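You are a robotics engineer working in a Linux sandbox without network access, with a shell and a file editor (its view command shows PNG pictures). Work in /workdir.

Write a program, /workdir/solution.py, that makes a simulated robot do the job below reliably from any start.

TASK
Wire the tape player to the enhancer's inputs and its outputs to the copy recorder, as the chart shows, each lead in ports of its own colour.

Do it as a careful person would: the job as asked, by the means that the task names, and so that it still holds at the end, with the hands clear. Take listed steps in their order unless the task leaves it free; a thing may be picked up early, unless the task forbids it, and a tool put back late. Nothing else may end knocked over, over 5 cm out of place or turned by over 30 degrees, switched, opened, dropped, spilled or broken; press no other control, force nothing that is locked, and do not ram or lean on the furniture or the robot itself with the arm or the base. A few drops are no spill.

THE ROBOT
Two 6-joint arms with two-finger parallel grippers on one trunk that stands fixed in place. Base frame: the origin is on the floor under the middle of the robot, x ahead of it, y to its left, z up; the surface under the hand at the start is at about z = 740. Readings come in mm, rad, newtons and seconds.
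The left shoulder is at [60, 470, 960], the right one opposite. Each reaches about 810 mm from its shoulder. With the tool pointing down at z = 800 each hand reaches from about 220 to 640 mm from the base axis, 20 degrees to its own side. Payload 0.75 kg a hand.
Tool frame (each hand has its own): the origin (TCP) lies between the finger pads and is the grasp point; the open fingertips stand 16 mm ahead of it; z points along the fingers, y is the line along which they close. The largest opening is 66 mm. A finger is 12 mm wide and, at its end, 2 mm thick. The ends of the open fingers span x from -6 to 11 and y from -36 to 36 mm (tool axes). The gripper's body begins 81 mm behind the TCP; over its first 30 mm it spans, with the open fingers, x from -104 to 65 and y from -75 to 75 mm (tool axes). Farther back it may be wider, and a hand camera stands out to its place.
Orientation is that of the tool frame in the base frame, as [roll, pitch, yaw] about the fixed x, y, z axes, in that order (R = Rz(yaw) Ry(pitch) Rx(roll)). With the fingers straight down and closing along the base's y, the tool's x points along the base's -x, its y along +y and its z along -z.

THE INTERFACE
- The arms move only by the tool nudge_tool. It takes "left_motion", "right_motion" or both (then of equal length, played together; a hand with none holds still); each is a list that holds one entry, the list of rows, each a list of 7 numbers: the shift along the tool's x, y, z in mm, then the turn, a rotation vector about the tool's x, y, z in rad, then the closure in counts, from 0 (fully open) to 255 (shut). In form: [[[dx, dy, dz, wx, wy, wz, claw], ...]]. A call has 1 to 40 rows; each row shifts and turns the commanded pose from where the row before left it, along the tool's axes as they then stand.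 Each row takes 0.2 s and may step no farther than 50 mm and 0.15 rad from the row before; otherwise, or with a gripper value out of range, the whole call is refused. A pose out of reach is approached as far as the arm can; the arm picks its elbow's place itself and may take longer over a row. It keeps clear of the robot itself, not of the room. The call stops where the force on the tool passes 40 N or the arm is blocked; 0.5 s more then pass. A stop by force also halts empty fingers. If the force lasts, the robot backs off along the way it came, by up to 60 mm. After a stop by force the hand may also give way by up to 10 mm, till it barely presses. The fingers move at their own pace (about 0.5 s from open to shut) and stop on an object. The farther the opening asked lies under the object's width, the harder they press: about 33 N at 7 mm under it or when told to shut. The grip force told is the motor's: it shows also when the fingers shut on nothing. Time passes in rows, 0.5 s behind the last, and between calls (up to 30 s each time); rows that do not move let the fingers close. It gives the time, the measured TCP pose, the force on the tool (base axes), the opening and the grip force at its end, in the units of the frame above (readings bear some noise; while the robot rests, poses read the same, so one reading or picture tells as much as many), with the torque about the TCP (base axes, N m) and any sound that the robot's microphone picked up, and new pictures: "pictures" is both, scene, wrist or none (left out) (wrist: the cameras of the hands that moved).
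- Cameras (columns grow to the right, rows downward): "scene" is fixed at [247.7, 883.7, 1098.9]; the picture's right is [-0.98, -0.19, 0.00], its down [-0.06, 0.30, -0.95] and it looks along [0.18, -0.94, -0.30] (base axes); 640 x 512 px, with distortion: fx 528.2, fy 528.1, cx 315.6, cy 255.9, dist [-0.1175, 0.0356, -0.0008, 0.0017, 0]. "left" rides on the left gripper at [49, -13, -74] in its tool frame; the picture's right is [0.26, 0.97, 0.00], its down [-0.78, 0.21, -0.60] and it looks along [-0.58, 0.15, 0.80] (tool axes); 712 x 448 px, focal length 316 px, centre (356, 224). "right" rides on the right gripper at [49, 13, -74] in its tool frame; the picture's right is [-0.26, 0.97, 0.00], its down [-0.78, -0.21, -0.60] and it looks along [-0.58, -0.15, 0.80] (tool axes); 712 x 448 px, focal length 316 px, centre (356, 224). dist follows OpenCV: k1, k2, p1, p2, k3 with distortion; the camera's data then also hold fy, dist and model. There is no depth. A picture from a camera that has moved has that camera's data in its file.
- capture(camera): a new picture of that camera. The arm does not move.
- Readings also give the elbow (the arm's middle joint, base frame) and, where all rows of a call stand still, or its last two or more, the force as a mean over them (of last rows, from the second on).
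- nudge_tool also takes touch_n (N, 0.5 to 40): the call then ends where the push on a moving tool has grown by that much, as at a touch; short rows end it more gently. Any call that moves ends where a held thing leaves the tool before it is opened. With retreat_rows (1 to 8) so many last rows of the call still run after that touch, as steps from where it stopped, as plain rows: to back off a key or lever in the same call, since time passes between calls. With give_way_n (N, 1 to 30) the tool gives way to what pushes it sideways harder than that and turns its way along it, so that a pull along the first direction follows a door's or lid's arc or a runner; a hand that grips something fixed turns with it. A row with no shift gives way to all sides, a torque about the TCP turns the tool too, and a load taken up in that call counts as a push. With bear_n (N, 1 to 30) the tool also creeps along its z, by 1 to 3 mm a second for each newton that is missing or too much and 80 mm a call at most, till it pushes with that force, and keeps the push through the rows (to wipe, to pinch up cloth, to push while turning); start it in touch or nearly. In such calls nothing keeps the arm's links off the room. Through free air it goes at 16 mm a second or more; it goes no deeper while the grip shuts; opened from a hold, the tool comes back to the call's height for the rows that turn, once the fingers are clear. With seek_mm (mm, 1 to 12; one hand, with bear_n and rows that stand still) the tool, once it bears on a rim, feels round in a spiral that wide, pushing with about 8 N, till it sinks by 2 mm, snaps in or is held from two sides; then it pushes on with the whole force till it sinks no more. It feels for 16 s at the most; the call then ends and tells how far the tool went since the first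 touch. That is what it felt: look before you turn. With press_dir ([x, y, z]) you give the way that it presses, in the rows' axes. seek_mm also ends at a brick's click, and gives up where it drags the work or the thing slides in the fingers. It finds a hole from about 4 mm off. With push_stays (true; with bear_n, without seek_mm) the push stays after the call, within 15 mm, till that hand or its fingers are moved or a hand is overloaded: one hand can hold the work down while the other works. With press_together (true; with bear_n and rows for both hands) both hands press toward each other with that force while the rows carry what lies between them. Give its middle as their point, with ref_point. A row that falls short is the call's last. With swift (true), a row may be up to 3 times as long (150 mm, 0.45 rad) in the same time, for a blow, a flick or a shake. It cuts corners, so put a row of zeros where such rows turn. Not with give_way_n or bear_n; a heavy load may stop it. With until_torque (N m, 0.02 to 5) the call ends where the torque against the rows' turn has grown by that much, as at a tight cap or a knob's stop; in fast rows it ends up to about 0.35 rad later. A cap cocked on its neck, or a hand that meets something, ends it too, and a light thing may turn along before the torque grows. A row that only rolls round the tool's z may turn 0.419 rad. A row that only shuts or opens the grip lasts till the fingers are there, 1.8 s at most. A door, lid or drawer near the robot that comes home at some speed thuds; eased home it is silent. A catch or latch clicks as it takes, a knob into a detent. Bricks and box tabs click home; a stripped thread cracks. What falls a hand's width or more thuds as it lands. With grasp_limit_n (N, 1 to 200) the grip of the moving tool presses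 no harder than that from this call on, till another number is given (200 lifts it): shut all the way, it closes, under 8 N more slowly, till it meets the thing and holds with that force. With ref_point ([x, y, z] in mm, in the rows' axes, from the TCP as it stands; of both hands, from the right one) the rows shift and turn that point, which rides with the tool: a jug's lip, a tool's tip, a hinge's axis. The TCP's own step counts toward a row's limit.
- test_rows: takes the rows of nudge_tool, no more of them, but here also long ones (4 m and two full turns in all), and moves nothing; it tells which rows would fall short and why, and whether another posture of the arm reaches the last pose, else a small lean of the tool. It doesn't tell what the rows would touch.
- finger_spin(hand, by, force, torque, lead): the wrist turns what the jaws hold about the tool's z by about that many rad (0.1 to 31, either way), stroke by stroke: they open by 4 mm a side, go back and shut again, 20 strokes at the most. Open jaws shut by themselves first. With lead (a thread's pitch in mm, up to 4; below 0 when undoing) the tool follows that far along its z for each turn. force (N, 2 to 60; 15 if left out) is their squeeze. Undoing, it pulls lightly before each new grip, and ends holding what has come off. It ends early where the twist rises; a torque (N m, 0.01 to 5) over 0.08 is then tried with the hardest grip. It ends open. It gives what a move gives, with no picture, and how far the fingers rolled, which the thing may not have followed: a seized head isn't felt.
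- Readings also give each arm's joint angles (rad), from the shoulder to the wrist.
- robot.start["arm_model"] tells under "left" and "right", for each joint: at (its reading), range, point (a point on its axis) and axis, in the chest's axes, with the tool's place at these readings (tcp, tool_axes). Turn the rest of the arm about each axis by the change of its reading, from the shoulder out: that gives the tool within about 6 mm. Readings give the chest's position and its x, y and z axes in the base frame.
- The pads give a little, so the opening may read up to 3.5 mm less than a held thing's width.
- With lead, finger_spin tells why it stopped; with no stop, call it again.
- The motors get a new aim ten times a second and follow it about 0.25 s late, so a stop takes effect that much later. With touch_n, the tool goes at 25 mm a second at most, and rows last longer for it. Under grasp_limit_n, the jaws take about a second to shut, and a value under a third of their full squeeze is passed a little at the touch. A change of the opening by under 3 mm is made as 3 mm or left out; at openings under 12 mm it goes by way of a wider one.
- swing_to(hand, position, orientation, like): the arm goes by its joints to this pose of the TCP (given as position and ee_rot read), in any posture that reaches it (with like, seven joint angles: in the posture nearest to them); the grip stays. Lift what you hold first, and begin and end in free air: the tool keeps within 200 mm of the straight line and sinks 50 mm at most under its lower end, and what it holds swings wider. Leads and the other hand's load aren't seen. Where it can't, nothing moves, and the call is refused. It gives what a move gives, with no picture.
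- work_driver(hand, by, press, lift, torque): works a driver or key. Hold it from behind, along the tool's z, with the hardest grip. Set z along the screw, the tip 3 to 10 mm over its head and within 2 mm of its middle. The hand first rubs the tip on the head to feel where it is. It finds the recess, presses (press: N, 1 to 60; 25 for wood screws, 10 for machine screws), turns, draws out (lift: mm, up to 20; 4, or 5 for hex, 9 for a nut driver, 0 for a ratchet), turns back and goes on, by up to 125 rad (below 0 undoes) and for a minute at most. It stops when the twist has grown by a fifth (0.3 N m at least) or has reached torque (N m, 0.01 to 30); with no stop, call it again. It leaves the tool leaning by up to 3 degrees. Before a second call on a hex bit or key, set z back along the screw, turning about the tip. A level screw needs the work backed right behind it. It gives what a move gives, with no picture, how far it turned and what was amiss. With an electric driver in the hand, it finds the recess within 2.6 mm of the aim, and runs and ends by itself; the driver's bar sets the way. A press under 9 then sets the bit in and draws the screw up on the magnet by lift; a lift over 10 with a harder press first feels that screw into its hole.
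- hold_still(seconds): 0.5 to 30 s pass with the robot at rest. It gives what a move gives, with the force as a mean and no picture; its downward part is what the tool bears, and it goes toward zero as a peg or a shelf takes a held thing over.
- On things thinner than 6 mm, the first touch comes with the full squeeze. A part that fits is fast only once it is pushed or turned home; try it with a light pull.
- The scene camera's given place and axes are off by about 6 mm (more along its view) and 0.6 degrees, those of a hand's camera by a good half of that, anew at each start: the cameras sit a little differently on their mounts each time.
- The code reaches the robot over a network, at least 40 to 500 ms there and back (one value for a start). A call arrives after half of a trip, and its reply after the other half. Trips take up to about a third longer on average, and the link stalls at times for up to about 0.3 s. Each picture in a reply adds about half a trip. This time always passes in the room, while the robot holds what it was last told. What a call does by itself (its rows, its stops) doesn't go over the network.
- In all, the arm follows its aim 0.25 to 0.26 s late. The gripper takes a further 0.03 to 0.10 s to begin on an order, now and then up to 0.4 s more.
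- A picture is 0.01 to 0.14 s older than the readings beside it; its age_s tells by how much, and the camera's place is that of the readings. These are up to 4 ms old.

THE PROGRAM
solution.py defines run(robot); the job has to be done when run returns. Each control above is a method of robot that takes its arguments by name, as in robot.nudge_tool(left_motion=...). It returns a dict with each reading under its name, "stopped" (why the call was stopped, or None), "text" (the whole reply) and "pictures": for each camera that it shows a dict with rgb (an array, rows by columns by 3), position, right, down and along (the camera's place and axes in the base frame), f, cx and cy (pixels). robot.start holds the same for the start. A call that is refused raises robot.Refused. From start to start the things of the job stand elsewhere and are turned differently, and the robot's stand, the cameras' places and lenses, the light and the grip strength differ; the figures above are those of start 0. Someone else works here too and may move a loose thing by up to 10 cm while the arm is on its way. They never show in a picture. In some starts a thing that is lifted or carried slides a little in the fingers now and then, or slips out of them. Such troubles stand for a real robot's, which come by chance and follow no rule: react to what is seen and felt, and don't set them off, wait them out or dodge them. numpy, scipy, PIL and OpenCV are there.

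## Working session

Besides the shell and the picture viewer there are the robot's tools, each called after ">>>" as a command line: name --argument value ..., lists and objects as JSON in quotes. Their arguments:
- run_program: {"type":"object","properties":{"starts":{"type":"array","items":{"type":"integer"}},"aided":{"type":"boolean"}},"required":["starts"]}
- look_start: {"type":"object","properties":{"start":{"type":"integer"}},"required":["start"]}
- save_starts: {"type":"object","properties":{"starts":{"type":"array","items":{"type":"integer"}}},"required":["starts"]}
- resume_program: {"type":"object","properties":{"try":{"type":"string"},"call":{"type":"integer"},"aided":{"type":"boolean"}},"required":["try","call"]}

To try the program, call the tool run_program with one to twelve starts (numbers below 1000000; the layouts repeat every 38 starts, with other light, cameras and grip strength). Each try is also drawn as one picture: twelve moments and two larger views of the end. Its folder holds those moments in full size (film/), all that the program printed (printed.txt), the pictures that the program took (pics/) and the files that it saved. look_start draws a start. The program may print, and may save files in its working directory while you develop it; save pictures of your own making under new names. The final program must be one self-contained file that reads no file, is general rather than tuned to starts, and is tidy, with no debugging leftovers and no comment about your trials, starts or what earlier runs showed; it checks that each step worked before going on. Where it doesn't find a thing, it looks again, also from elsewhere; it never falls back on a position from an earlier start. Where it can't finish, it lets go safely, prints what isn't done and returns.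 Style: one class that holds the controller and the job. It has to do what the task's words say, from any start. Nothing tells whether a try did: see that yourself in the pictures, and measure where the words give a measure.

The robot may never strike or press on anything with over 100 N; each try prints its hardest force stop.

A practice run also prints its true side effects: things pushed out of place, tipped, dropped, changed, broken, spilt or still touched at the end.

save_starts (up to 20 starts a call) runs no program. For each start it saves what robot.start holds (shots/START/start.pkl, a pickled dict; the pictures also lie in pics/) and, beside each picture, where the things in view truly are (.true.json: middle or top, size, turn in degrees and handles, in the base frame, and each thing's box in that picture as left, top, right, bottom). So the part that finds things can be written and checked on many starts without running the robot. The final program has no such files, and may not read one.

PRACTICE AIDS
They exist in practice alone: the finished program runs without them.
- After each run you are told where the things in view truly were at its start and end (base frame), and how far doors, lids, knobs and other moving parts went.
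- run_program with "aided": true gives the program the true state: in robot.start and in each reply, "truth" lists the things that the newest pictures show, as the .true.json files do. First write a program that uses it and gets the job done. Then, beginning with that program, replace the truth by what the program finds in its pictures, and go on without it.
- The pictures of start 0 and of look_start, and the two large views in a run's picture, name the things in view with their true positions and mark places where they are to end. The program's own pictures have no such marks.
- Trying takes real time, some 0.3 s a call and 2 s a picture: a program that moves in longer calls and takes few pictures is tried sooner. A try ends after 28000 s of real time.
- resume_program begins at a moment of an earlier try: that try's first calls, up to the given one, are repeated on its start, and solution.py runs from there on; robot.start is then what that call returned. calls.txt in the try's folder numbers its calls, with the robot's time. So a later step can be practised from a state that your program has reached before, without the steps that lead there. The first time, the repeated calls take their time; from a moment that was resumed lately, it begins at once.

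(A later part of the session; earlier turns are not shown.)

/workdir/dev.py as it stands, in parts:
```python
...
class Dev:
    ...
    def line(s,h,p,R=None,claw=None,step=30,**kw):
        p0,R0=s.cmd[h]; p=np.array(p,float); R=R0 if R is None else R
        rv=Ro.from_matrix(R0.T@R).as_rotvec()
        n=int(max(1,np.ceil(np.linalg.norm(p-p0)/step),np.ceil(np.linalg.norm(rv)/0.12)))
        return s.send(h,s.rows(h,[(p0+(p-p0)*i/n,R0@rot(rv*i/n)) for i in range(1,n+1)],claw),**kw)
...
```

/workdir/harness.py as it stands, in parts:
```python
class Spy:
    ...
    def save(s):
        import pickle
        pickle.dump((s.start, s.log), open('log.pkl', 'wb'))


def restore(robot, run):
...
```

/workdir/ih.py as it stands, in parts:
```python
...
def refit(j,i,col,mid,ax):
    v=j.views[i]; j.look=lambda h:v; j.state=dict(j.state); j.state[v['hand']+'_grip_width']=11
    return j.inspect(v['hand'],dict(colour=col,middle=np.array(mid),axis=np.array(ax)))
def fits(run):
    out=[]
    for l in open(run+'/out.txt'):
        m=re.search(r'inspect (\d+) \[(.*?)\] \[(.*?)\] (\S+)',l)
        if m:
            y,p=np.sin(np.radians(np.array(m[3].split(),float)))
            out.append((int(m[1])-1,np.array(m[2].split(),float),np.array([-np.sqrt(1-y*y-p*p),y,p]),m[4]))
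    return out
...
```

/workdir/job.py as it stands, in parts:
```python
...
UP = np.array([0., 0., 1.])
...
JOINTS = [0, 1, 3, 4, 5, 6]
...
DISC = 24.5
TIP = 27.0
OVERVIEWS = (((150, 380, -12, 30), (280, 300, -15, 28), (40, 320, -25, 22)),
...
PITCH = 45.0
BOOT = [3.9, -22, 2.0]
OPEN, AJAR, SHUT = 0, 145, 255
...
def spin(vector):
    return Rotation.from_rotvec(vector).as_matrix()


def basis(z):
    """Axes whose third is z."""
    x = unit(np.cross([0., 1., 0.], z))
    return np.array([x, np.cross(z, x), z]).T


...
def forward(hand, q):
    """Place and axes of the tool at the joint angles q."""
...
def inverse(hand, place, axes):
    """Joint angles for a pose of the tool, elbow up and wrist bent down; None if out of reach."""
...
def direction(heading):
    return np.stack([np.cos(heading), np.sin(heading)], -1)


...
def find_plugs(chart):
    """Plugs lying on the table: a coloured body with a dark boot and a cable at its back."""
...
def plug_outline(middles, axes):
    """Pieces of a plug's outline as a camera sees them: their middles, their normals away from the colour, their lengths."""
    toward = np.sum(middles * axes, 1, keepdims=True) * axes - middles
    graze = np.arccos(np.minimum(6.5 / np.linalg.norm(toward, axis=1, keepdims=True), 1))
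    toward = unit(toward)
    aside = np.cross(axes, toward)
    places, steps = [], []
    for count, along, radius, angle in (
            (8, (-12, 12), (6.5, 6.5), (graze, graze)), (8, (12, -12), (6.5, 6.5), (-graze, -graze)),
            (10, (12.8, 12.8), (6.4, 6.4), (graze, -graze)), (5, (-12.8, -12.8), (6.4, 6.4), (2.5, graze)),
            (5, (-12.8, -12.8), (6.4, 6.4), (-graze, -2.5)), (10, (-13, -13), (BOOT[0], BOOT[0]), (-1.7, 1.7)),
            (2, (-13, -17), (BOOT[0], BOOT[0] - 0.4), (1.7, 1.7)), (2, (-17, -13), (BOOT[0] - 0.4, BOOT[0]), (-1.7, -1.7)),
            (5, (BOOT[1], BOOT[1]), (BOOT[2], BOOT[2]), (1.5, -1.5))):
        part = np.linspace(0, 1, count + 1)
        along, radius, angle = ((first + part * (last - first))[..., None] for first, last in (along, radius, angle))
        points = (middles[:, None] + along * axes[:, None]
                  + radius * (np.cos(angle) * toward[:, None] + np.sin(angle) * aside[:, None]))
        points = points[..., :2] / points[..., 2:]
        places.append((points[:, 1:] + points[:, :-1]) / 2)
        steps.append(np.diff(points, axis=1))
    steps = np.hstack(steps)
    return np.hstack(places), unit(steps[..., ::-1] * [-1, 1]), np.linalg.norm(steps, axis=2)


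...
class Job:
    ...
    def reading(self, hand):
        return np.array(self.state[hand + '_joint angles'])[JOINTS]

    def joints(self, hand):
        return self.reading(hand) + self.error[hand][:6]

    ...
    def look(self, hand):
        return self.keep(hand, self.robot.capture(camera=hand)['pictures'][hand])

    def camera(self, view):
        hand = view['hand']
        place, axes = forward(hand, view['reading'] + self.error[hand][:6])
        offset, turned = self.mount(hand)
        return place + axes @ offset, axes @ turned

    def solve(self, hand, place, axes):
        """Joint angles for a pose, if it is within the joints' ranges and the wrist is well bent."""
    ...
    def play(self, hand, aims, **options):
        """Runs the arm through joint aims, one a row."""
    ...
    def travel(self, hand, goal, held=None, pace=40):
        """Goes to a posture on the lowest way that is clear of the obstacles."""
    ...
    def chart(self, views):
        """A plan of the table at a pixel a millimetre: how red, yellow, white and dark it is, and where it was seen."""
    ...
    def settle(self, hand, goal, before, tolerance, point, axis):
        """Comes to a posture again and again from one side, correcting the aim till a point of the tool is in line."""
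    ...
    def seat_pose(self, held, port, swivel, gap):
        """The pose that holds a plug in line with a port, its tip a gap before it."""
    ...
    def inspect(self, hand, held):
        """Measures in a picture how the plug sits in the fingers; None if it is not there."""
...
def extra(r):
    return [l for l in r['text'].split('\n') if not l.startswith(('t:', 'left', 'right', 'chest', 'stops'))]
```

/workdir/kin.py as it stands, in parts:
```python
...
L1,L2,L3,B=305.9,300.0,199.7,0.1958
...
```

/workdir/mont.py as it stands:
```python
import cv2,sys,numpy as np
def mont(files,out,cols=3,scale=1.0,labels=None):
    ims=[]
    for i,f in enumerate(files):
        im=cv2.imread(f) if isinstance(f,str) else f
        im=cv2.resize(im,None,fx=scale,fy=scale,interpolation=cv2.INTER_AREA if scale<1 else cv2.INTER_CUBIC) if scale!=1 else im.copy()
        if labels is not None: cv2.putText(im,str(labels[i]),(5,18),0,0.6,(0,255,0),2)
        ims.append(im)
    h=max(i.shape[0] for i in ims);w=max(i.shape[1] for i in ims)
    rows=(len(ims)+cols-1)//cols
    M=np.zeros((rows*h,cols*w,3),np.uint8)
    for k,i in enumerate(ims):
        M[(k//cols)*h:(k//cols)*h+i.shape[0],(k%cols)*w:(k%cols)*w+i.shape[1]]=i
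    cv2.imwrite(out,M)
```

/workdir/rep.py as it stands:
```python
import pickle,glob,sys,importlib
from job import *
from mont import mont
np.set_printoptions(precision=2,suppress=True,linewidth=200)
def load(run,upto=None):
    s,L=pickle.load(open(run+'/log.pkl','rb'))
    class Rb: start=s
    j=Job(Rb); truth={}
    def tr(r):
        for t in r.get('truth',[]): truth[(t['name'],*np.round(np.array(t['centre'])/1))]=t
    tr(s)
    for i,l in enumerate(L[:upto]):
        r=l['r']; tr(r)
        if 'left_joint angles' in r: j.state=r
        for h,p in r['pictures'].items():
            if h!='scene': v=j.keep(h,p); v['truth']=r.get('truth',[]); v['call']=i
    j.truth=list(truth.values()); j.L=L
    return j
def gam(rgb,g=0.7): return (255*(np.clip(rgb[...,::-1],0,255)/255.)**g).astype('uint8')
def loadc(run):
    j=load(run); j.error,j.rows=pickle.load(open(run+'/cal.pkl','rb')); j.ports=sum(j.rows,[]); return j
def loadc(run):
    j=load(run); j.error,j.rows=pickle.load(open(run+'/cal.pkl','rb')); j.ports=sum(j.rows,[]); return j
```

```bash
cd /workdir && cat > e1.py <<'E'

def run(robot):
    global log
    log=lambda *a:0
    j,spy=restore(robot,'016_start51'); h='left'
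    held=dict(colour='yellow',middle=np.array([2,.6,14.8]),axis=np.array([-.8,0,.6]))
    for pi,sw in ((0,20),):
        port=j.ports[pi]; B=basis(port['axis']); print(B)
        def P(g,off): return j.solve(h,*j.seat_pose(held,dict(port,place=port['place']+B[:,:2]@off),sw,g))
        def err():
            p,A=forward(h,j.joints(h)); return (p+A@tip-port['place'])@B
        j.travel(h,P(30,[0,0]),held,25)
        for off in ([0,0],[0,1],[0,-1],[1,0],[-1,0],[0,2],[0,-2],[2,0],[-2,0],[0,3],[0,-3],[3,0],[-3,0],[0,0]):
            held=j.inspect(h,held); tip=held['middle']+TIP*held['axis']
            goal=P(6,off); j.settle(h,goal,P(26,off),0.6,tip,port['axis']); a=j.aim[h]; e0=err(); j.look(h)
            j.play(h,[a+P(g,off)-goal for g in (3,0,-2,-4,-6)]); e1=err(); F=j.state[h+'_contact_force']; j.look(h)
            print(off,len(j.views),held['middle'],np.degrees(np.arcsin(held['axis'][2])).round(1),e0,e1,F,extra(j.state))
            j.play(h,[a+P(g,off)-goal for g in (0,10,20,30)])
    spy.save()
E
cat job.py harness.py e1.py > solution.py
```

```text
(no output)
```

>>> resume_program --try "016_start51" --call 93

```text
start 51: the program ran to its end; ended at 339 s after 116 calls; force stops 0; side effects: dub video1 lead a is still touched; picture: runs/018_start51/film.png
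truly, at the start (base frame, mm): red lead middle [267.0, 151.0, 742.0]; red plug middle [261.0, 324.0, 746.0], turned 166.0 degrees; red plug middle [259.0, -24.0, 746.0], turned 168.0 degrees; yellow lead middle [313.0, 121.0, 743.0]; yellow plug middle [300.0, 292.0, 746.0], turned 138.0 degrees; yellow plug middle [309.0, -56.0, 746.0], turned 171.0 degrees; white lead middle [355.0, 182.0, 743.0]; white plug middle [336.0, 353.0, 746.0], turned 160.0 degrees; white plug middle [354.0, 6.0, 746.0], turned 175.0 degrees; white lead middle [245.0, -355.0, 743.0]; white plug middle [229.0, -183.0, 747.0], turned -7.0 degrees; white plug middle [253.0, -526.0, 746.0], turned 16.0 degrees; red lead middle [276.0, -281.0, 743.0]; red plug middle [245.0, -111.0, 746.0], turned 17.0 degrees; red plug middle [281.0, -451.0, 747.0], turned -15.0 degrees; yellow lead middle [347.0, -315.0, 742.0]
truly, at the end (base frame, mm): red lead middle [267.0, 151.0, 742.0]; red plug middle [261.0, 324.0, 746.0], turned 167.0 degrees; red plug middle [259.0, -24.0, 746.0], turned 167.0 degrees; yellow lead middle [317.0, 134.0, 754.0]; yellow plug middle [395.0, 255.0, 785.0], turned 106.0 degrees; yellow plug middle [309.0, -49.0, 747.0], turned 131.0 degrees; white lead middle [346.0, 138.0, 754.0]; white plug middle [437.0, 210.0, 790.0], turned 89.0 degrees; white plug middle [353.0, -3.0, 747.0], turned -163.0 degrees; white lead middle [245.0, -355.0, 743.0]; white plug middle [229.0, -183.0, 747.0], turned -7.0 degrees; white plug middle [253.0, -526.0, 746.0], turned 16.0 degrees; red lead middle [276.0, -281.0, 743.0]; red plug middle [245.0, -111.0, 746.0], turned 17.0 degrees; red plug middle [281.0, -451.0, 747.0], turned -15.0 degrees; yellow lead middle [347.0, -315.0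, 742.0]
```

```bash
cd /workdir && cat runs/018_start51/out.txt
```

```text
[[-0. -0.  1.]
 [ 0.  1.  0.]
 [-1.  0. -0.]]
[0, 0] 29 [ 2.   0.6 14.8] 36.2 [ 0.3 -0.5 -6.2] [-0.4 -0.8  3.5] [-9.5, 5.1, 6.6] []
[0, 1] 32 [ 2.1  0.6 15.4] 30.4 [-0.  1. -6.] [0.6 0.4 3.4] [-7.5, 4.0, 3.4] []
[0, -1] 35 [ 2.1  0.7 15.5] 29.3 [-0.5 -1.1 -5.7] [ 1.5 -2.9  2.9] [-6.9, 3.9, 2.4] []
[1, 0] 38 [ 2.   0.7 15.7] 29.1 [ 1.1  0.4 -5.7] [ 2.9 -1.4  3.2] [-6.3, 3.9, 1.8] []
[-1, 0] 41 [ 2.1  0.7 15.7] 29.1 [-0.4  0.  -5.9] [-0.6 -1.2  3.9] [-5.9, 4.9, 2.9] []
[0, 2] 44 [ 2.1  0.6 15.5] 28.7 [-0.2  2.6 -5.8] [1.  1.2 3.3] [-6.6, 4.3, 3.1] []
[0, -2] 47 [ 2.1  0.6 15.6] 28.0 [ 0.7 -1.8 -6.7] [ 2.  -3.   2.5] [-6.1, 4.1, 1.3] []
[2, 0] 50 [ 2.2  0.6 15.8] 27.6 [ 1.7  0.1 -6.4] [ 2.9 -1.3  3.3] [-5.2, 3.8, 1.9] []
[-2, 0] 53 [ 2.2  0.6 15.8] 27.7 [-1.3  0.1 -5.6] [-0.4 -0.7  4.2] [-6.8, 3.7, 1.6] []
[0, 3] 56 [ 2.3  0.6 15.6] 27.7 [ 0.4  3.  -5.1] [1.5 0.3 2.5] [-6.7, 3.5, 2.1] []
[0, -3] 59 [ 2.3  0.5 15.5] 27.6 [ 0.4 -3.4 -5.6] [ 2.1 -4.1  2.6] [-6.7, 4.8, 1.8] []
[3, 0] 62 [ 2.3  0.5 15.6] 27.8 [ 3.7 -0.5 -5.7] [ 4.7 -2.7  3.1] [-7.8, 4.5, 1.6] []
[-3, 0] 65 [ 2.2  0.6 15.8] 27.7 [-2.6  0.6 -6. ] [-1.6 -1.   3.8] [-4.2, 3.2, 0.6] []
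[0, 0] 68 [ 2.4  0.6 15.5] 27.7 [-0.3 -0.3 -6.2] [ 1.1 -0.9  2.5] [-7.4, 4.8, 4.0] []
```

```bash
cd /workdir && python - <<'E'
from ih import *
s,L=pickle.load(open('runs/018_start51/log.pkl','rb'))
P=[l['r']['pictures']['left']['rgb'] for l in L if l['name']=='capture']
ims=[];lab=[]
for k in (0,1,2,5,6,9,10,11,12):
    for d in (1,2): ims.append(gam(P[3*k+d])[110:230,310:430]); lab.append(f'{k}.{d}')
mont(ims,'v/a.png',6,2.5,lab)
E
```

```text
(no output)
```

View /workdir/v/a.png

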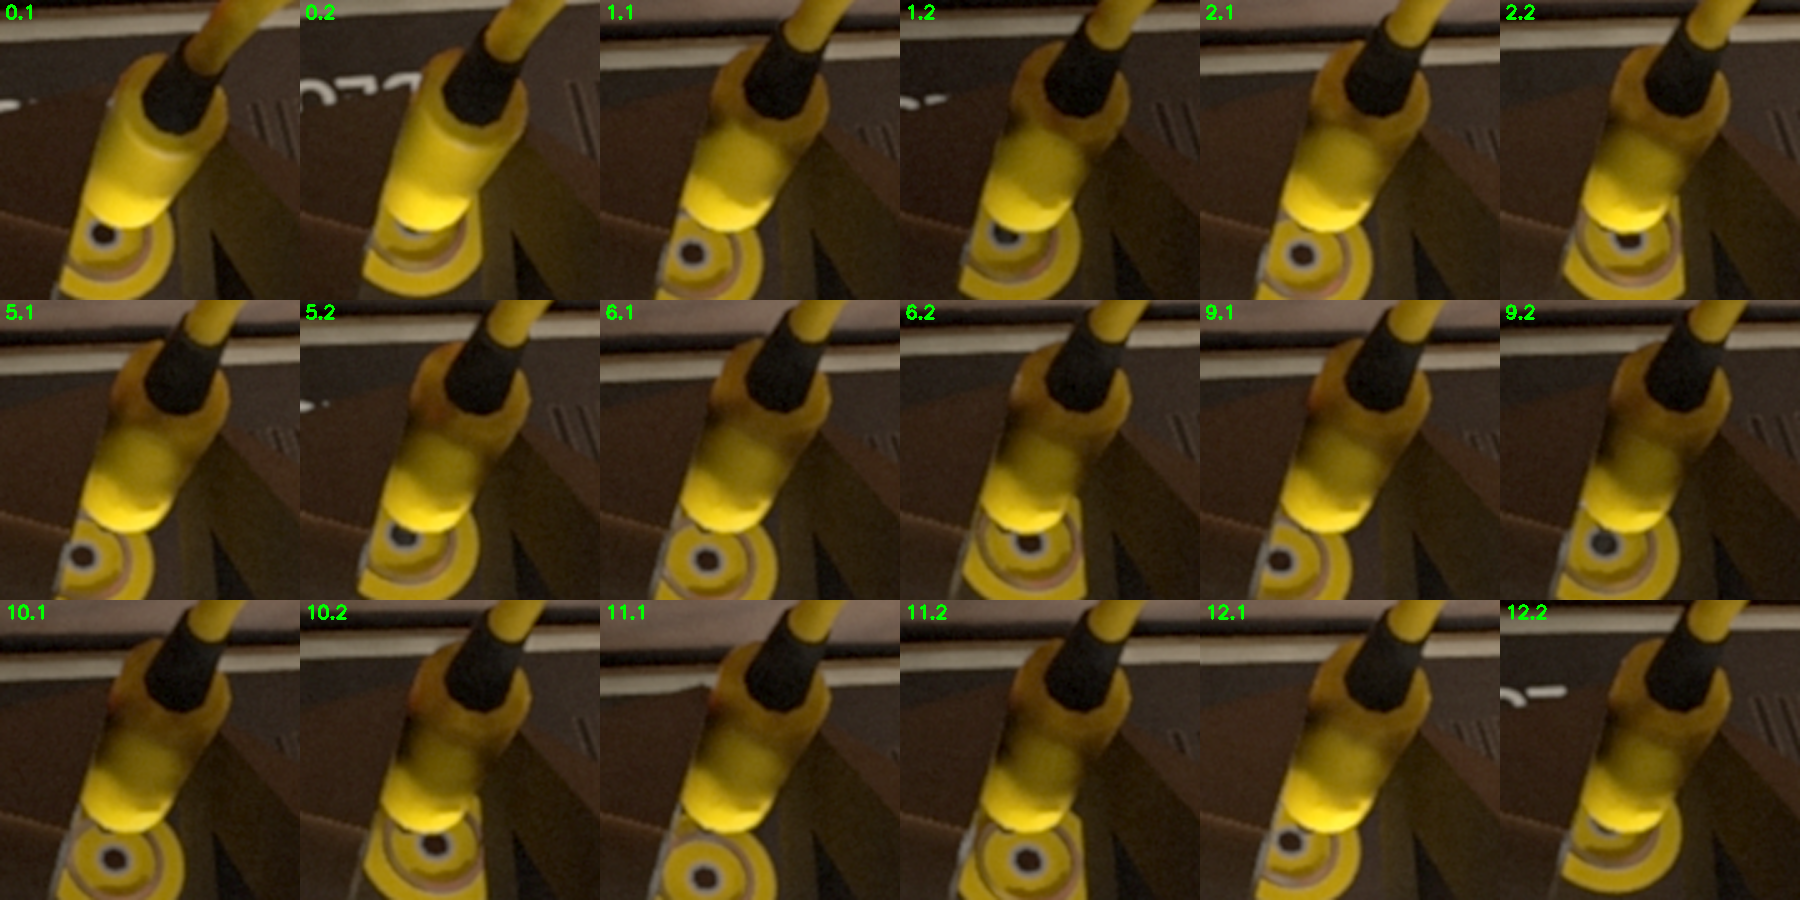

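```bash
cd /workdir && python - <<'E'
from rep import *
def jac(h,q,pt=np.zeros(3)):
    P,A=forward(h,q+np.vstack([np.zeros(6),1e-5*np.eye(6)])); P=P+A@pt
    return (P[1:]-P[0])/1e-5, Rotation.from_matrix(A[1:]@A[0].T).as_rotvec()/1e-5
D=[]
for run in ('016_start51','018_start51'):
    s,L=pickle.load(open('runs/'+run+'/log.pkl','rb')); cmd={}
    for l in L:
        kw,r=l['kw'],l['r']
        if l['name']=='swing_to': h=kw['hand']; cmd[h]=(np.array(kw['position']),Rotation.from_euler('xyz',kw['orientation']).as_matrix())
        elif l['name']=='nudge_tool':
            h='left' if 'left_motion' in kw else 'right'
            if 'bear_n' in kw or 'commanded pose' in r['text']: cmd.pop(h,None)
            if h not in cmd: continue
            p,R=cmd[h]
            for row in kw[h+'_motion'][0]: p=p+R@row[:3]; R=R@spin(row[3:6])
            cmd[h]=p,R
        else: continue
        qc=inverse(h,*cmd[h]); q=np.array(r[h+'_joint angles'])[JOINTS]; Jv,Jw=jac(h,q)
        D.append((h=='left',qc-q,-(Jv@r[h+'_contact_force']/1000+Jw@r[h+'_moment']),q))
for side in (1,0):
  d=np.array([x[1] for x in D if x[0]==side]);t=np.array([x[2] for x in D if x[0]==side])
  for i in range(6):
    A=np.c_[d[:,i],np.ones(len(d))]; c=np.linalg.lstsq(A,t[:,i],rcond=None)[0]; print(side,i,c,'res',round((t[:,i]-A@c).std(),3),'tau sd',round(t[:,i].std(),2),'d sd deg',round(np.degrees(d[:,i].std()),2))
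E
```

```text
1 0 [-0.56  0.09] res 0.368 tau sd 0.37 d sd deg 0.32
1 1 [31.54  0.21] res 0.513 tau sd 0.59 d sd deg 0.52
1 2 [150.     0.74] res 0.683 tau sd 1.34 d sd deg 0.44
1 3 [15.88 -0.17] res 0.279 tau sd 0.29 d sd deg 0.28
1 4 [64.72 -0.33] res 0.773 tau sd 0.82 d sd deg 0.23
1 5 [ 6.81 -0.01] res 0.051 tau sd 0.07 d sd deg 0.38
0 0 [31.57  0.04] res 0.356 tau sd 0.38 d sd deg 0.23
0 1 [49.19  0.47] res 0.572 tau sd 0.69 d sd deg 0.45
0 2 [135.96   0.99] res 0.629 tau sd 1.14 d sd deg 0.4
0 3 [18.76 -0.05] res 0.201 tau sd 0.22 d sd deg 0.29
0 4 [46.66 -0.17] res 0.732 tau sd 0.76 d sd deg 0.26
0 5 [ 7.31 -0.02] res 0.051 tau sd 0.08 d sd deg 0.46
```

```bash
cd /workdir && cat idk.py | tail -15; cat > e1.py <<'E'

def jac(h,q,pt=np.zeros(3)):
    P,A=forward(h,q+np.vstack([np.zeros(6),1e-5*np.eye(6)])); P=P+A@pt
    return (P[1:]-P[0])/1e-5, Rotation.from_matrix(A[1:]@A[0].T).as_rotvec()/1e-5
KP=np.array([43,265,227,10.3,37.1,10.4])
def run(robot):
    global log
    log=lambda *a:0
    j,spy=restore(robot,'016_start51'); h='left'
    held=dict(colour='yellow',middle=np.array([2,.6,14.8]),axis=np.array([-.8,0,.6]))
    pi,sw=0,20
    port=j.ports[pi]; B=basis(port['axis'])
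    def P(g,off): return j.solve(h,*j.seat_pose(held,dict(port,place=port['place']+B[:,:2]@off),sw,g))
    def err():
        p,A=forward(h,j.joints(h)); return (p+A@tip-port['place'])@B
    def show(tag):
        Jv,Jw=jac(h,j.joints(h)); r=j.state; tau=-(Jv@r[h+'_contact_force']/1000+Jw@r[h+'_moment'])
        print('   ',tag,err(),r[h+'_contact_force'],'d',np.degrees(j.aim[h]-j.reading(h)).round(2).tolist(),'tau',tau.round(2).tolist(),extra(r))
    j.travel(h,P(30,[0,0]),held,25)
    for off,Fs in (([0,-5],(3,6,9,12)),([0,0],(3,6,9,12,15,18,22,26))):
        held=j.inspect(h,held); tip=held['middle']+TIP*held['axis']
        goal=P(4,off); j.settle(h,goal,P(24,off),0.6,tip,port['axis']); a=j.aim[h]; j.look(h)
        print(off,held['middle'],np.degrees(np.arcsin(held['axis'][2])).round(1)); show('free')
        j.play(h,[a+P(g,off)-goal for g in (2,0,-2,-3)]); show('touch'); F0=0
        for F in Fs:
            depth=max(err()[2],3); q=P(-depth,off); push=jac(h,q,tip)[0]@port['axis']/1000/KP
            j.play(h,[a+q-goal+push*f for f in np.linspace(F0,F,4)[1:]]); F0=F; show(F); j.look(h)
            if 'snap' in j.state['text']: break
        j.play(h,[a+q-goal+push*f for f in np.linspace(F0,0,4)[1:]]); show('relax')
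        if 'snap' not in ''.join(l['r'].get('text','') for l in spy.log): j.play(h,[a+P(g,off)-goal for g in (0,10,20,30)])
    held=j.inspect(h,held); tip=held['middle']+TIP*held['axis']; print(held); show('seated'); print(forward(h,j.joints(h))[1]@held['axis']@B*57.3)
    spy.save()
E
cat job.py harness.py e1.py > solution.py
```

```text
    r=l['r']
    if l['h']!='left' or 'left_position' not in r or r['pictures'] and 'left_moment' not in r: continue
    q=np.array(r['left_joint angles'])[IDX];qc=k.ik(*l['cmd'],q)[0];J=k.jac(q)[2];J[:3]/=1000
    D.append(qc-q);W.append(np.r_[r['left_contact_force'],r['left_moment']]);Js.append(J);G.append(gtorque(k,q));tags.append(run[:3])
D,W,Js,G=map(np.array,(D,W,Js,G));tags=np.array(tags)
T=np.einsum('nij,ni->nj',Js,W)
def model(x):
    tau=np.exp(x[:6])*(D+np.radians(x[6:12]))+x[12]*G
    Wt=np.diag(np.exp(x[14:20]))
    A=Js@Wt@Js.transpose(0,2,1)+np.exp(x[13])*np.diag([0,0,0,1,1,1.])
    return np.linalg.solve(A,(Js@Wt@tau[...,None]))[...,0]
x0=np.r_[np.log([43,265,227,10,37,10]),np.zeros(6),0,0,np.zeros(6)]
for free in (0,1):
    r=least_squares(lambda x:np.r_[((model(x)-W)*[1,1,1,20,20,20]).ravel(),x[14:]*(0.1 if free else 100),x[6:12]*.3],x0,loss='soft_l1')
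    x=r.x;print('kp',np.exp(x[:6]),'bias',x[6:12],'g',x[12],'lam',np.exp(x[13]),np.exp(x[14:]),'res',(model(x)-W).std(0),W.std(0))
```

>>> resume_program --try "016_start51" --call 93

```text
start 51: the program crashed; ended at 219 s after 22 calls; force stops 0; side effects: dub video1 lead a is still touched; picture: runs/019_start51/film.png
truly, at the start (base frame, mm): red lead middle [267.0, 151.0, 742.0]; red plug middle [261.0, 324.0, 746.0], turned 166.0 degrees; red plug middle [259.0, -24.0, 746.0], turned 168.0 degrees; yellow lead middle [313.0, 121.0, 743.0]; yellow plug middle [300.0, 292.0, 746.0], turned 138.0 degrees; yellow plug middle [309.0, -56.0, 746.0], turned 171.0 degrees; white lead middle [355.0, 182.0, 743.0]; white plug middle [336.0, 353.0, 746.0], turned 160.0 degrees; white plug middle [354.0, 6.0, 746.0], turned 175.0 degrees; white lead middle [245.0, -355.0, 743.0]; white plug middle [229.0, -183.0, 747.0], turned -7.0 degrees; white plug middle [253.0, -526.0, 746.0], turned 16.0 degrees; red lead middle [276.0, -281.0, 743.0]; red plug middle [245.0, -111.0, 746.0], turned 17.0 degrees; red plug middle [281.0, -451.0, 747.0], turned -15.0 degrees; yellow lead middle [347.0, -315.0, 742.0]
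truly, at the end (base frame, mm): red lead middle [267.0, 151.0, 742.0]; red plug middle [261.0, 324.0, 746.0], turned 167.0 degrees; red plug middle [259.0, -24.0, 746.0], turned 167.0 degrees; yellow lead middle [314.0, 124.0, 768.0]; yellow plug middle [383.0, 248.0, 790.0], turned 172.0 degrees; yellow plug middle [309.0, -52.0, 747.0], turned 14.0 degrees; white lead middle [350.0, 140.0, 757.0]; white plug middle [437.0, 210.0, 790.0], turned 91.0 degrees; white plug middle [353.0, -1.0, 747.0], turned 39.0 degrees; white lead middle [245.0, -355.0, 743.0]; white plug middle [229.0, -183.0, 747.0], turned -7.0 degrees; white plug middle [253.0, -526.0, 746.0], turned 16.0 degrees; red lead middle [276.0, -281.0, 743.0]; red plug middle [245.0, -111.0, 746.0], turned 17.0 degrees; red plug middle [281.0, -451.0, 747.0], turned -15.0 degrees; yellow lead middle [347.0, -315.0, 742.0]
Traceback (most recent call last):
  File "solution.py", line 942, in run
    held=j.inspect(h,held); tip=held['middle']+TIP*held['axis']
                                ~~~~^^^^^^^^^^
TypeError: 'NoneType' object is not subscriptable
```

```bash
cd /workdir && cat runs/019_start51/out.txt
```

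```text
[0, -5] [ 2.1  0.6 14.8] 36.2
    free [ 0.1 -4.9 -3.1] [-2.5, 2.3, 1.8] d [-0.26, -0.42, -0.71, -0.36, 0.05, -0.12] tau [0.3, 0.16, -0.99, -0.31, -0.56, -0.05] []
    touch [-0.1 -5.4  2.7] [-4.6, 3.8, 2.1] d [-0.49, -0.33, -0.94, -0.07, 0.01, -0.44] tau [0.41, -0.1, -1.91, -0.58, -0.89, -0.07] []
    3 [ 1.  -5.2  2.9] [-13.0, 0.3, 3.6] d [-1.37, -0.63, -1.13, -1.81, 0.04, -0.04] tau [-2.48, -0.11, -2.83, -1.5, -0.31, -0.13] []
    6 [ 0.3 -8.2  5.5] [-16.5, 0.9, 1.3] d [-2.26, -0.82, -1.33, -2.41, 0.52, 0.18] tau [-3.08, -1.45, -4.36, -2.14, 0.0, -0.16] []
    9 [-0.2 -9.5  7.6] [-25.4, 2.0, 2.4] d [-3.45, -0.88, -1.91, -3.22, 0.57, -0.2] tau [-4.72, -2.02, -6.68, -3.12, 0.09, -0.19] []
    12 [ -1.9 -10.9  10.5] [-30.1, 4.0, 4.9] d [-4.58, -0.91, -2.43, -3.75, 0.4, 0.35] tau [-4.98, -1.8, -8.02, -3.53, -0.47, -0.17] []
    relax [ 0.9 -1.8 11.6] [-1.7, 1.5, 0.9] d [0.26, -0.75, -0.43, -0.16, -0.12, 0.32] tau [0.14, 0.01, -0.7, -0.15, -0.34, 0.02] []
```

```bash
cd /workdir && sed -i 's/^KP=.*/KP=np.array([70,250,240,50,70,10.4])/; s/for off,Fs in ((\[0,-5\],(3,6,9,12)),(\[0,0\],(3,6,9,12,15,18,22,26))):/for off,Fs in (([0,0],(3,6,9,12,15,18,22,26)),):/' e1.py && cat job.py harness.py e1.py > solution.py
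```

```text
(no output)
```

>>> resume_program --try "016_start51" --call 93

```text
start 51: the program ran to its end; ended at 224 s after 28 calls; force stops 0; side effects: dub video1 lead a is still touched; picture: runs/020_start51/film.png
truly, at the start (base frame, mm): red lead middle [267.0, 151.0, 742.0]; red plug middle [261.0, 324.0, 746.0], turned 166.0 degrees; red plug middle [259.0, -24.0, 746.0], turned 168.0 degrees; yellow lead middle [313.0, 121.0, 743.0]; yellow plug middle [300.0, 292.0, 746.0], turned 138.0 degrees; yellow plug middle [309.0, -56.0, 746.0], turned 171.0 degrees; white lead middle [355.0, 182.0, 743.0]; white plug middle [336.0, 353.0, 746.0], turned 160.0 degrees; white plug middle [354.0, 6.0, 746.0], turned 175.0 degrees; white lead middle [245.0, -355.0, 743.0]; white plug middle [229.0, -183.0, 747.0], turned -7.0 degrees; white plug middle [253.0, -526.0, 746.0], turned 16.0 degrees; red lead middle [276.0, -281.0, 743.0]; red plug middle [245.0, -111.0, 746.0], turned 17.0 degrees; red plug middle [281.0, -451.0, 747.0], turned -15.0 degrees; yellow lead middle [347.0, -315.0, 742.0]
truly, at the end (base frame, mm): red lead middle [267.0, 151.0, 742.0]; red plug middle [261.0, 324.0, 746.0], turned 167.0 degrees; red plug middle [259.0, -24.0, 746.0], turned 167.0 degrees; yellow lead middle [316.0, 133.0, 754.0]; yellow plug middle [392.0, 255.0, 785.0], turned 105.0 degrees; yellow plug middle [309.0, -49.0, 747.0], turned 58.0 degrees; white lead middle [356.0, 142.0, 754.0]; white plug middle [437.0, 210.0, 790.0], turned 90.0 degrees; white plug middle [353.0, 2.0, 747.0], turned -171.0 degrees; white lead middle [245.0, -355.0, 743.0]; white plug middle [229.0, -183.0, 747.0], turned -7.0 degrees; white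 plug middle [253.0, -526.0, 746.0], turned 16.0 degrees; red lead middle [276.0, -281.0, 743.0]; red plug middle [245.0, -111.0, 746.0], turned 17.0 degrees; red plug middle [281.0, -451.0, 747.0], turned -15.0 degrees; yellow lead middle [347.0, -315.0, 742.0]
```

```bash
cd /workdir && cat runs/020_start51/out.txt; python - <<'E'
from ih import *
s,L=pickle.load(open('runs/020_start51/log.pkl','rb'))
P=[l['r']['pictures']['left']['rgb'] for l in L if l['name']=='capture']
mont([gam(p)[70:210,300:440] for p in P],'v/a.png',6,2.2,range(20))
E
```

```text
[0, 0] [ 2.1  0.6 14.8] 36.3
    free [ 0.2 -0.3 -3.1] [-3.0, 3.4, 1.9] d [-0.32, -0.3, -0.71, -0.36, -0.07, 0.04] tau [0.56, 0.09, -1.36, -0.38, -0.73, -0.08] []
    touch [ 1.6 -0.9  2.1] [-4.5, 2.7, 1.6] d [-0.56, -0.44, -0.77, -0.52, -0.11, 0.12] tau [0.08, -0.15, -1.64, -0.57, -0.64, -0.09] []
    3 [ 1.4 -1.1  2.6] [-6.3, 1.1, 2.1] d [-1.03, -0.51, -0.85, -1.05, -0.07, 0.34] tau [-0.98, -0.05, -1.63, -0.62, -0.32, 0.05] []
    6 [ 1.3 -1.6  2.8] [-11.8, 0.7, 3.2] d [-1.56, -0.58, -1.03, -1.35, 0.1, 0.05] tau [-2.22, -0.14, -2.7, -1.28, -0.24, -0.05] []
    9 [ 1.8 -0.9  2.3] [-14.6, 0.0, 2.8] d [-2.09, -0.66, -1.34, -1.76, 0.14, 0.04] tau [-2.95, -0.58, -3.37, -1.68, -0.14, -0.09] []
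    12 [ 1.7 -1.   2.4] [-16.6, 1.4, 2.7] d [-2.62, -0.73, -1.52, -2.12, 0.19, 0.09] tau [-2.9, -0.91, -4.24, -1.93, -0.37, -0.13] []
    15 [ 1.9 -0.7  2.8] [-20.4, 1.3, 2.5] d [-3.03, -0.81, -1.71, -2.53, 0.35, 0.31] tau [-3.9, -1.47, -5.34, -2.34, -0.12, 0.01] []
    18 [-1.5  0.6 10.4] [-13.8, 1.3, -0.9] d [-2.76, -0.88, -1.5, -1.63, 0.52, 0.18] tau [-2.4, -2.1, -4.34, -1.83, 0.02, -0.02] []
    22 [-1.6  0.6 13.2] [-24.9, 3.7, 2.7] d [-3.97, -0.57, -2.5, -2.3, 0.48, 0.12] tau [-3.94, -1.99, -7.11, -2.8, -0.64, -0.06] []
    26 [-1.4  0.8 14.5] [-30.8, 2.5, 4.3] d [-4.88, -0.77, -2.56, -3.57, 0.03, 0.38] tau [-5.48, -2.04, -8.18, -3.54, -0.63, -0.08] []
    relax [-0.9 -0.2 14.3] [-7.7, 4.3, 5.7] d [-0.41, -0.27, -0.61, -0.39, -0.41, 0.17] tau [-0.11, 1.02, -2.05, -0.56, -1.23, -0.02] []
{'colour': 'yellow', 'middle': array([ 4. ,  0.7, 13.5]), 'axis': array([-0.8, -0. ,  0.6])}
    seated [  6.4   0.4 -27.5] [3.4, -3.5, -4.4] d [0.41, -1.55, 0.23, -0.55, 0.24, 1.06] tau [-0.47, -0.79, 1.2, 0.33, 0.99, 0.05] []
[ 1.  -0.2 57.3]
```

View /workdir/v/a.png

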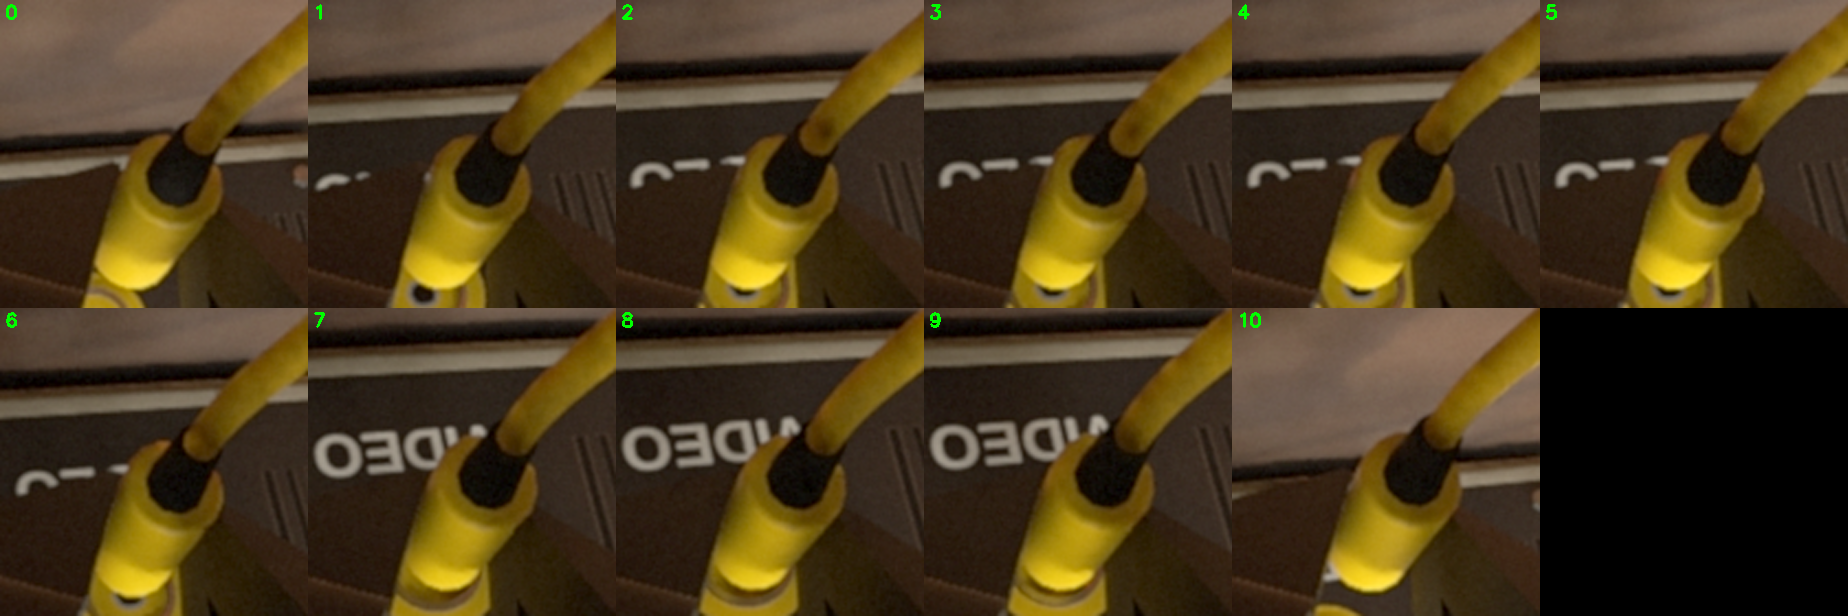

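```bash
cd /workdir && python - <<'E'
from ih import *
r='runs/016_start51'; j=loadc(r); ims=[]
for i in (29,36,45,57,64,71,78):
    v=j.views[i]; o,A=j.camera(v)
    P=find_plugs(j.chart([v])); p=min(P,key=lambda p:np.linalg.norm(p['place']-o))
    a=np.r_[direction(p['heading']),0]; b=np.cross(UP,a)
    G=p['place']+np.arange(-32,32.01,.1)[None,:,None]*a+np.arange(-10,10.01,.1)[:,None,None]*b
    L=(G-o)@A; u=(L[...,:2]/L[...,2:]*v['focal']+v['centre']).astype('f4'); im=gam(cv2.remap(v['rgb'],u,None,cv2.INTER_CUBIC)).copy()
    for s in range(-30,31): cv2.line(im,(320+10*s,0),(320+10*s,6 if s%5 else 16),(0,255,0))
    for s in (-6.5,6.5): cv2.line(im,(300,int(100+10*s)),(340,int(100+10*s)),(0,255,0))
    d=o-p['place']; print(i,d@a,d@b,d[2]); ims.append(im)
ims.append(cv2.resize(gam(j.views[52]['rgb'])[75:150,280:520],None,fx=2.67,fy=2.67,interpolation=cv2.INTER_CUBIC))
mont(ims,'v/a.png',2)
E
```

```text
29 -56.24495982291052 -12.000909933281978 180.94299199701823
36 -56.12390344300128 -14.635537230954967 181.17545433678345
45 -56.285677789366005 -13.829134543694858 181.09854291429008
57 -54.39182737034866 13.271312249697292 182.23139140116712
64 -55.45239204873846 14.523388231774126 181.25707491800244
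71 -53.597651387290405 13.912421886576864 182.49858134258716
78 -63.60231257472258 19.371390467525448 230.32763632809326
```

View /workdir/v/a.png

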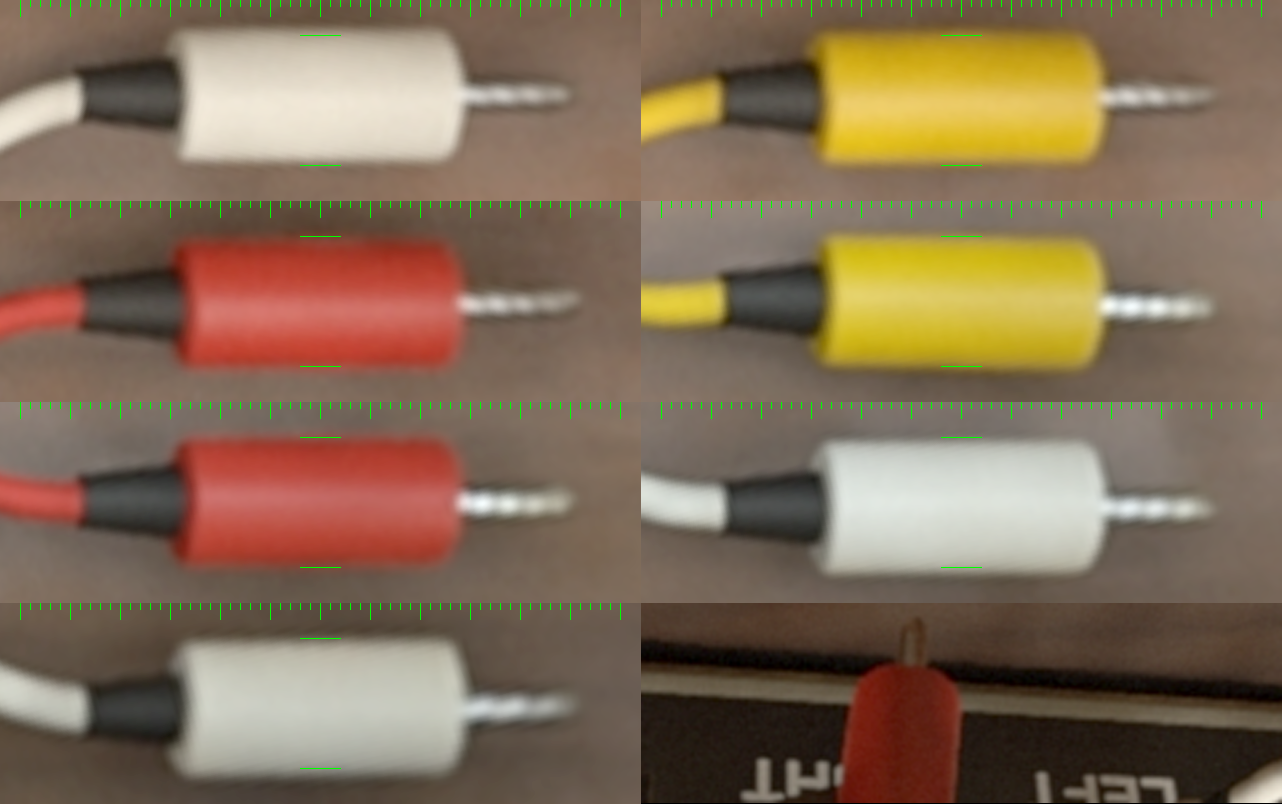

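```bash
cd /workdir && python - <<'E'
s=open('job.py').read()
a=s.index("            (8, (-12, 12)"); b=s.index("        part = np.linspace(0, 1, count + 1)")
s=s[:a]+'''            (8, (-13, 12), (6.5, 6.5), (graze, graze)), (8, (12, -13), (6.5, 6.5), (-graze, -graze)),
            (10, (BOOT[3], BOOT[3]), (BOOT[4], BOOT[4]), (graze, -graze)), (5, (-13.6, -13.6), (6.4, 6.4), (2.5, graze)),
            (5, (-13.6, -13.6), (6.4, 6.4), (-graze, -2.5)), (10, (-14, -14), (BOOT[0], BOOT[0]), (-1.7, 1.7)),
            (2, (-14, -18), (BOOT[0], BOOT[0] - 0.4), (1.7, 1.7)), (2, (-18, -14), (BOOT[0] - 0.4, BOOT[0]), (-1.7, -1.7)),
            (5, (BOOT[1], BOOT[1]), (BOOT[2], BOOT[2]), (1.5, -1.5))):
'''+s[b:]
s=s.replace("BOOT = [3.9, -22, 2.0]","BOOT = [3.8, -24, 2.0, 13.0, 6.4]").replace("TIP = 27.0","TIP = 26.0")
open('job.py','w').write(s)
E
python - <<'E'
import job
from ih import *
r='runs/016_start51'; j=loadc(r); F={f[0]:f for f in fits(r)}
job.log=lambda *a: out.append(a)
S=((30,'white'),(32,'white'),(37,'yellow'),(39,'yellow'),(46,'red'),(48,'red'),(58,'yellow'),(60,'yellow'),(65,'red'),(67,'red'),(74,'white'),(79,'white'))
B0=list(job.BOOT)
for k,d in ((0,0),(0,-.2),(0,.2),(1,-1),(1,1),(2,-.2),(2,.2),(3,-1),(3,1),(4,-.2),(4,.2)):
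    job.BOOT[:]=B0; job.BOOT[k]+=d; out=[]
    for i,c in S: refit(j,i,c,F[i][1],F[i][2])
    print(job.BOOT,round(np.mean([o[4] for o in out]),4),np.array([o[3][1] for o in out]).round(1),np.mean([o[2] for o in out],0))
    if d==0:
        for o in out: print('  ',o[2],o[3],o[4])
E
```

```text
[3.8, -24, 2.0, 13.0, 6.4] 0.7675 [37.2 39.  38.5 38.3 38.1 38.6 39.9 39.7 40.3 39.9 38.  25.2] [ 0.86  0.23 16.44]
   [ 1.79  0.98 16.04] [-0.94 37.16] 0.83
   [ 4.31  0.03 11.72] [-0.09 39.04] 0.81
   [ 1.39  0.63 15.51] [ 0.04 38.54] 0.87
   [ 1.87  0.52 14.73] [ 0.75 38.3 ] 0.72
   [-0.73  0.93 21.16] [ 0.14 38.09] 0.71
   [ 0.36  0.62 19.06] [ 0.84 38.63] 0.72
   [ 0.79 -0.16 14.29] [-0.53 39.94] 0.77
   [ 1.16 -0.23 13.85] [-1.39 39.69] 0.74
   [ 0.4  -0.15 14.53] [-0.18 40.26] 0.71
   [ 0.96 -0.22 13.55] [-1.2  39.92] 0.65
   [-0.74  0.14 22.16] [ 1.8  38.04] 0.86
   [-1.24 -0.35 20.7 ] [-0.62 25.18] 0.82
[3.5999999999999996, -24, 2.0, 13.0, 6.4] 0.745 [37.6 39.4 38.7 38.7 38.3 38.9 40.1 39.9 41.7 40.2 38.3 25.6] [ 1.09  0.24 15.93]
[4.0, -24, 2.0, 13.0, 6.4] 0.7758 [36.7 38.5 38.1 37.9 37.8 38.4 39.6 39.3 40.  39.7 37.6 24.5] [ 0.6   0.24 17.02]
[3.8, -25, 2.0, 13.0, 6.4] 0.7742 [37.9 39.9 39.4 38.7 39.  39.3 40.7 40.3 40.9 40.4 38.9 26.2] [ 0.88  0.22 16.41]
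[3.8, -23, 2.0, 13.0, 6.4] 0.7392 [36.6 38.5 37.5 38.  37.3 37.9 38.8 38.9 41.  39.3 37.3 24.2] [ 0.9   0.24 16.42]
[3.8, -24, 1.8, 13.0, 6.4] 0.7725 [37.4 39.4 38.8 38.5 38.4 39.  40.2 39.9 40.6 40.1 38.4 25.3] [ 0.86  0.23 16.43]
[3.8, -24, 2.2, 13.0, 6.4] 0.76 [37.  38.7 38.1 38.1 37.7 38.3 39.4 39.3 39.9 39.7 37.7 24.8] [ 0.82  0.23 16.53]
[3.8, -24, 2.0, 12.0, 6.4] 0.7708 [36.4 38.6 38.1 37.6 37.5 38.1 39.5 39.2 39.8 39.4 37.4 24. ] [ 0.73  0.23 16.33]
[3.8, -24, 2.0, 14.0, 6.4] 0.7633 [38.  39.5 39.  38.9 38.7 39.1 40.2 40.1 41.1 40.4 38.6 26.3] [ 0.99  0.23 16.53]
[3.8, -24, 2.0, 13.0, 6.2] 0.7717 [36.7 38.8 38.2 37.8 37.8 38.3 39.6 39.2 39.9 39.5 37.6 24.7] [ 0.78  0.22 16.34]
[3.8, -24, 2.0, 13.0, 6.6000000000000005] 0.7617 [37.7 39.3 38.8 38.8 38.5 38.9 40.2 40.  41.3 40.3 38.5 25.5] [ 0.94  0.26 16.53]
```

```bash
cd /workdir && sed -i 's/^BOOT = .*/BOOT = [3.95, -24.6, 1.9, 13.0, 6.4]/' job.py && cat > e1.py <<'E'

def jac(h,q,pt=np.zeros(3)):
    P,A=forward(h,q+np.vstack([np.zeros(6),1e-5*np.eye(6)])); P=P+A@pt
    return (P[1:]-P[0])/1e-5, Rotation.from_matrix(A[1:]@A[0].T).as_rotvec()/1e-5
KP=np.array([70,250,240,50,70,10.4])
def run(robot):
    global log
    log=lambda *a:0
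    j,spy=restore(robot,'016_start51'); h='left'
    held=dict(colour='yellow',middle=np.array([2,.6,14.8]),axis=np.array([-.8,0,.6]))
    def P(g,off): return j.solve(h,*j.seat_pose(held,dict(port,place=port['place']+B[:,:2]@off),sw,g))
    def err():
        p,A=forward(h,j.joints(h)); return (p+A@tip-port['place'])@B
    def show(tag):
        r=j.state; print('   ',tag,err(),r[h+'_contact_force']@B,extra(r))
    def insp():
        nonlocal held,tip
        held=j.inspect(h,held); tip=held['middle']+TIP*held['axis']
        print('  held',held['middle'],np.degrees(np.arcsin(held['axis'][2])).round(1),'tip',err(),'tilt',(forward(h,j.joints(h))[1]@held['axis']@B*57.3)[:2])
    tip=None
    try:
      for pi,sw,off in ((0,20,[0,0]),(0,20,[1,0]),(0,20,[0,-1.5]),(4,0,[0,0]),(4,0,[0,1.5]),(4,0,[1,0])):
        port=j.ports[pi]; B=basis(port['axis']); print(pi,off)
        j.travel(h,P(25,[0,0]),held,25); insp()
        goal=P(4,off); j.settle(h,goal,P(24,off),0.6,tip,port['axis']); a=j.aim[h]
        show('free')
        j.play(h,[a+P(g,off)-goal for g in (2,0,-2,-4)]); show('touch'); F0=0; last=-4
        for F in (2,4,7,10,14,18,22,26):
            g=-min(max(err()[2]+2,4),13); push=jac(h,P(g,off),tip)[0]@port['axis']/1000/KP
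            j.play(h,[a+P(gg,off)-goal+push*f for gg,f in np.linspace((last,F0),(g,F),4)[1:]]); F0=F; last=g; show(F)
            if 'snap' in j.state['text'] or F>=10 and err()[2]<4: break
        j.play(h,[a+P(g,off)-goal+push*f for f in np.linspace(F0,0,4)[1:]]); show('relax'); insp()
        for F in (5,10,15,20,25):
            j.play(h,[a+P(0,off)-goal-push*F]*2); show(-F)
            if err()[2]<2: break
        else: break
    finally: spy.save()
E
cat job.py harness.py e1.py > solution.py
```

```text
(no output)
```

>>> resume_program --try "016_start51" --call 93

```text
start 51: the program ran to its end; ended at 343 s after 104 calls; force stops 0; side effects: dub video1 lead a is still touched; picture: runs/021_start51/film.png
truly, at the start (base frame, mm): red lead middle [267.0, 151.0, 742.0]; red plug middle [261.0, 324.0, 746.0], turned 166.0 degrees; red plug middle [259.0, -24.0, 746.0], turned 168.0 degrees; yellow lead middle [313.0, 121.0, 743.0]; yellow plug middle [300.0, 292.0, 746.0], turned 138.0 degrees; yellow plug middle [309.0, -56.0, 746.0], turned 171.0 degrees; white lead middle [355.0, 182.0, 743.0]; white plug middle [336.0, 353.0, 746.0], turned 160.0 degrees; white plug middle [354.0, 6.0, 746.0], turned 175.0 degrees; white lead middle [245.0, -355.0, 743.0]; white plug middle [229.0, -183.0, 747.0], turned -7.0 degrees; white plug middle [253.0, -526.0, 746.0], turned 16.0 degrees; red lead middle [276.0, -281.0, 743.0]; red plug middle [245.0, -111.0, 746.0], turned 17.0 degrees; red plug middle [281.0, -451.0, 747.0], turned -15.0 degrees; yellow lead middle [347.0, -315.0, 742.0]
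truly, at the end (base frame, mm): red lead middle [267.0, 151.0, 742.0]; red plug middle [261.0, 324.0, 746.0], turned 167.0 degrees; red plug middle [259.0, -24.0, 746.0], turned 167.0 degrees; yellow lead middle [408.0, 36.0, 825.0]; yellow plug middle [474.0, -13.0, 841.0], turned -9.0 degrees; yellow plug middle [328.0, -43.0, 747.0], turned -20.0 degrees; white lead middle [392.0, 99.0, 780.0]; white plug middle [437.0, 210.0, 790.0], turned 90.0 degrees; white plug middle [352.0, -56.0, 749.0], turned -22.0 degrees; white lead middle [245.0, -355.0, 743.0]; white plug middle [229.0, -183.0, 747.0], turned -7.0 degrees; white plug middle [253.0, -526.0, 746.0], turned 16.0 degrees; red lead middle [276.0, -281.0, 743.0]; red plug middle [245.0, -111.0, 746.0], turned 17.0 degrees; red plug middle [281.0, -451.0, 747.0], turned -15.0 degrees; yellow lead middle [347.0, -315.0, 742.0]
```

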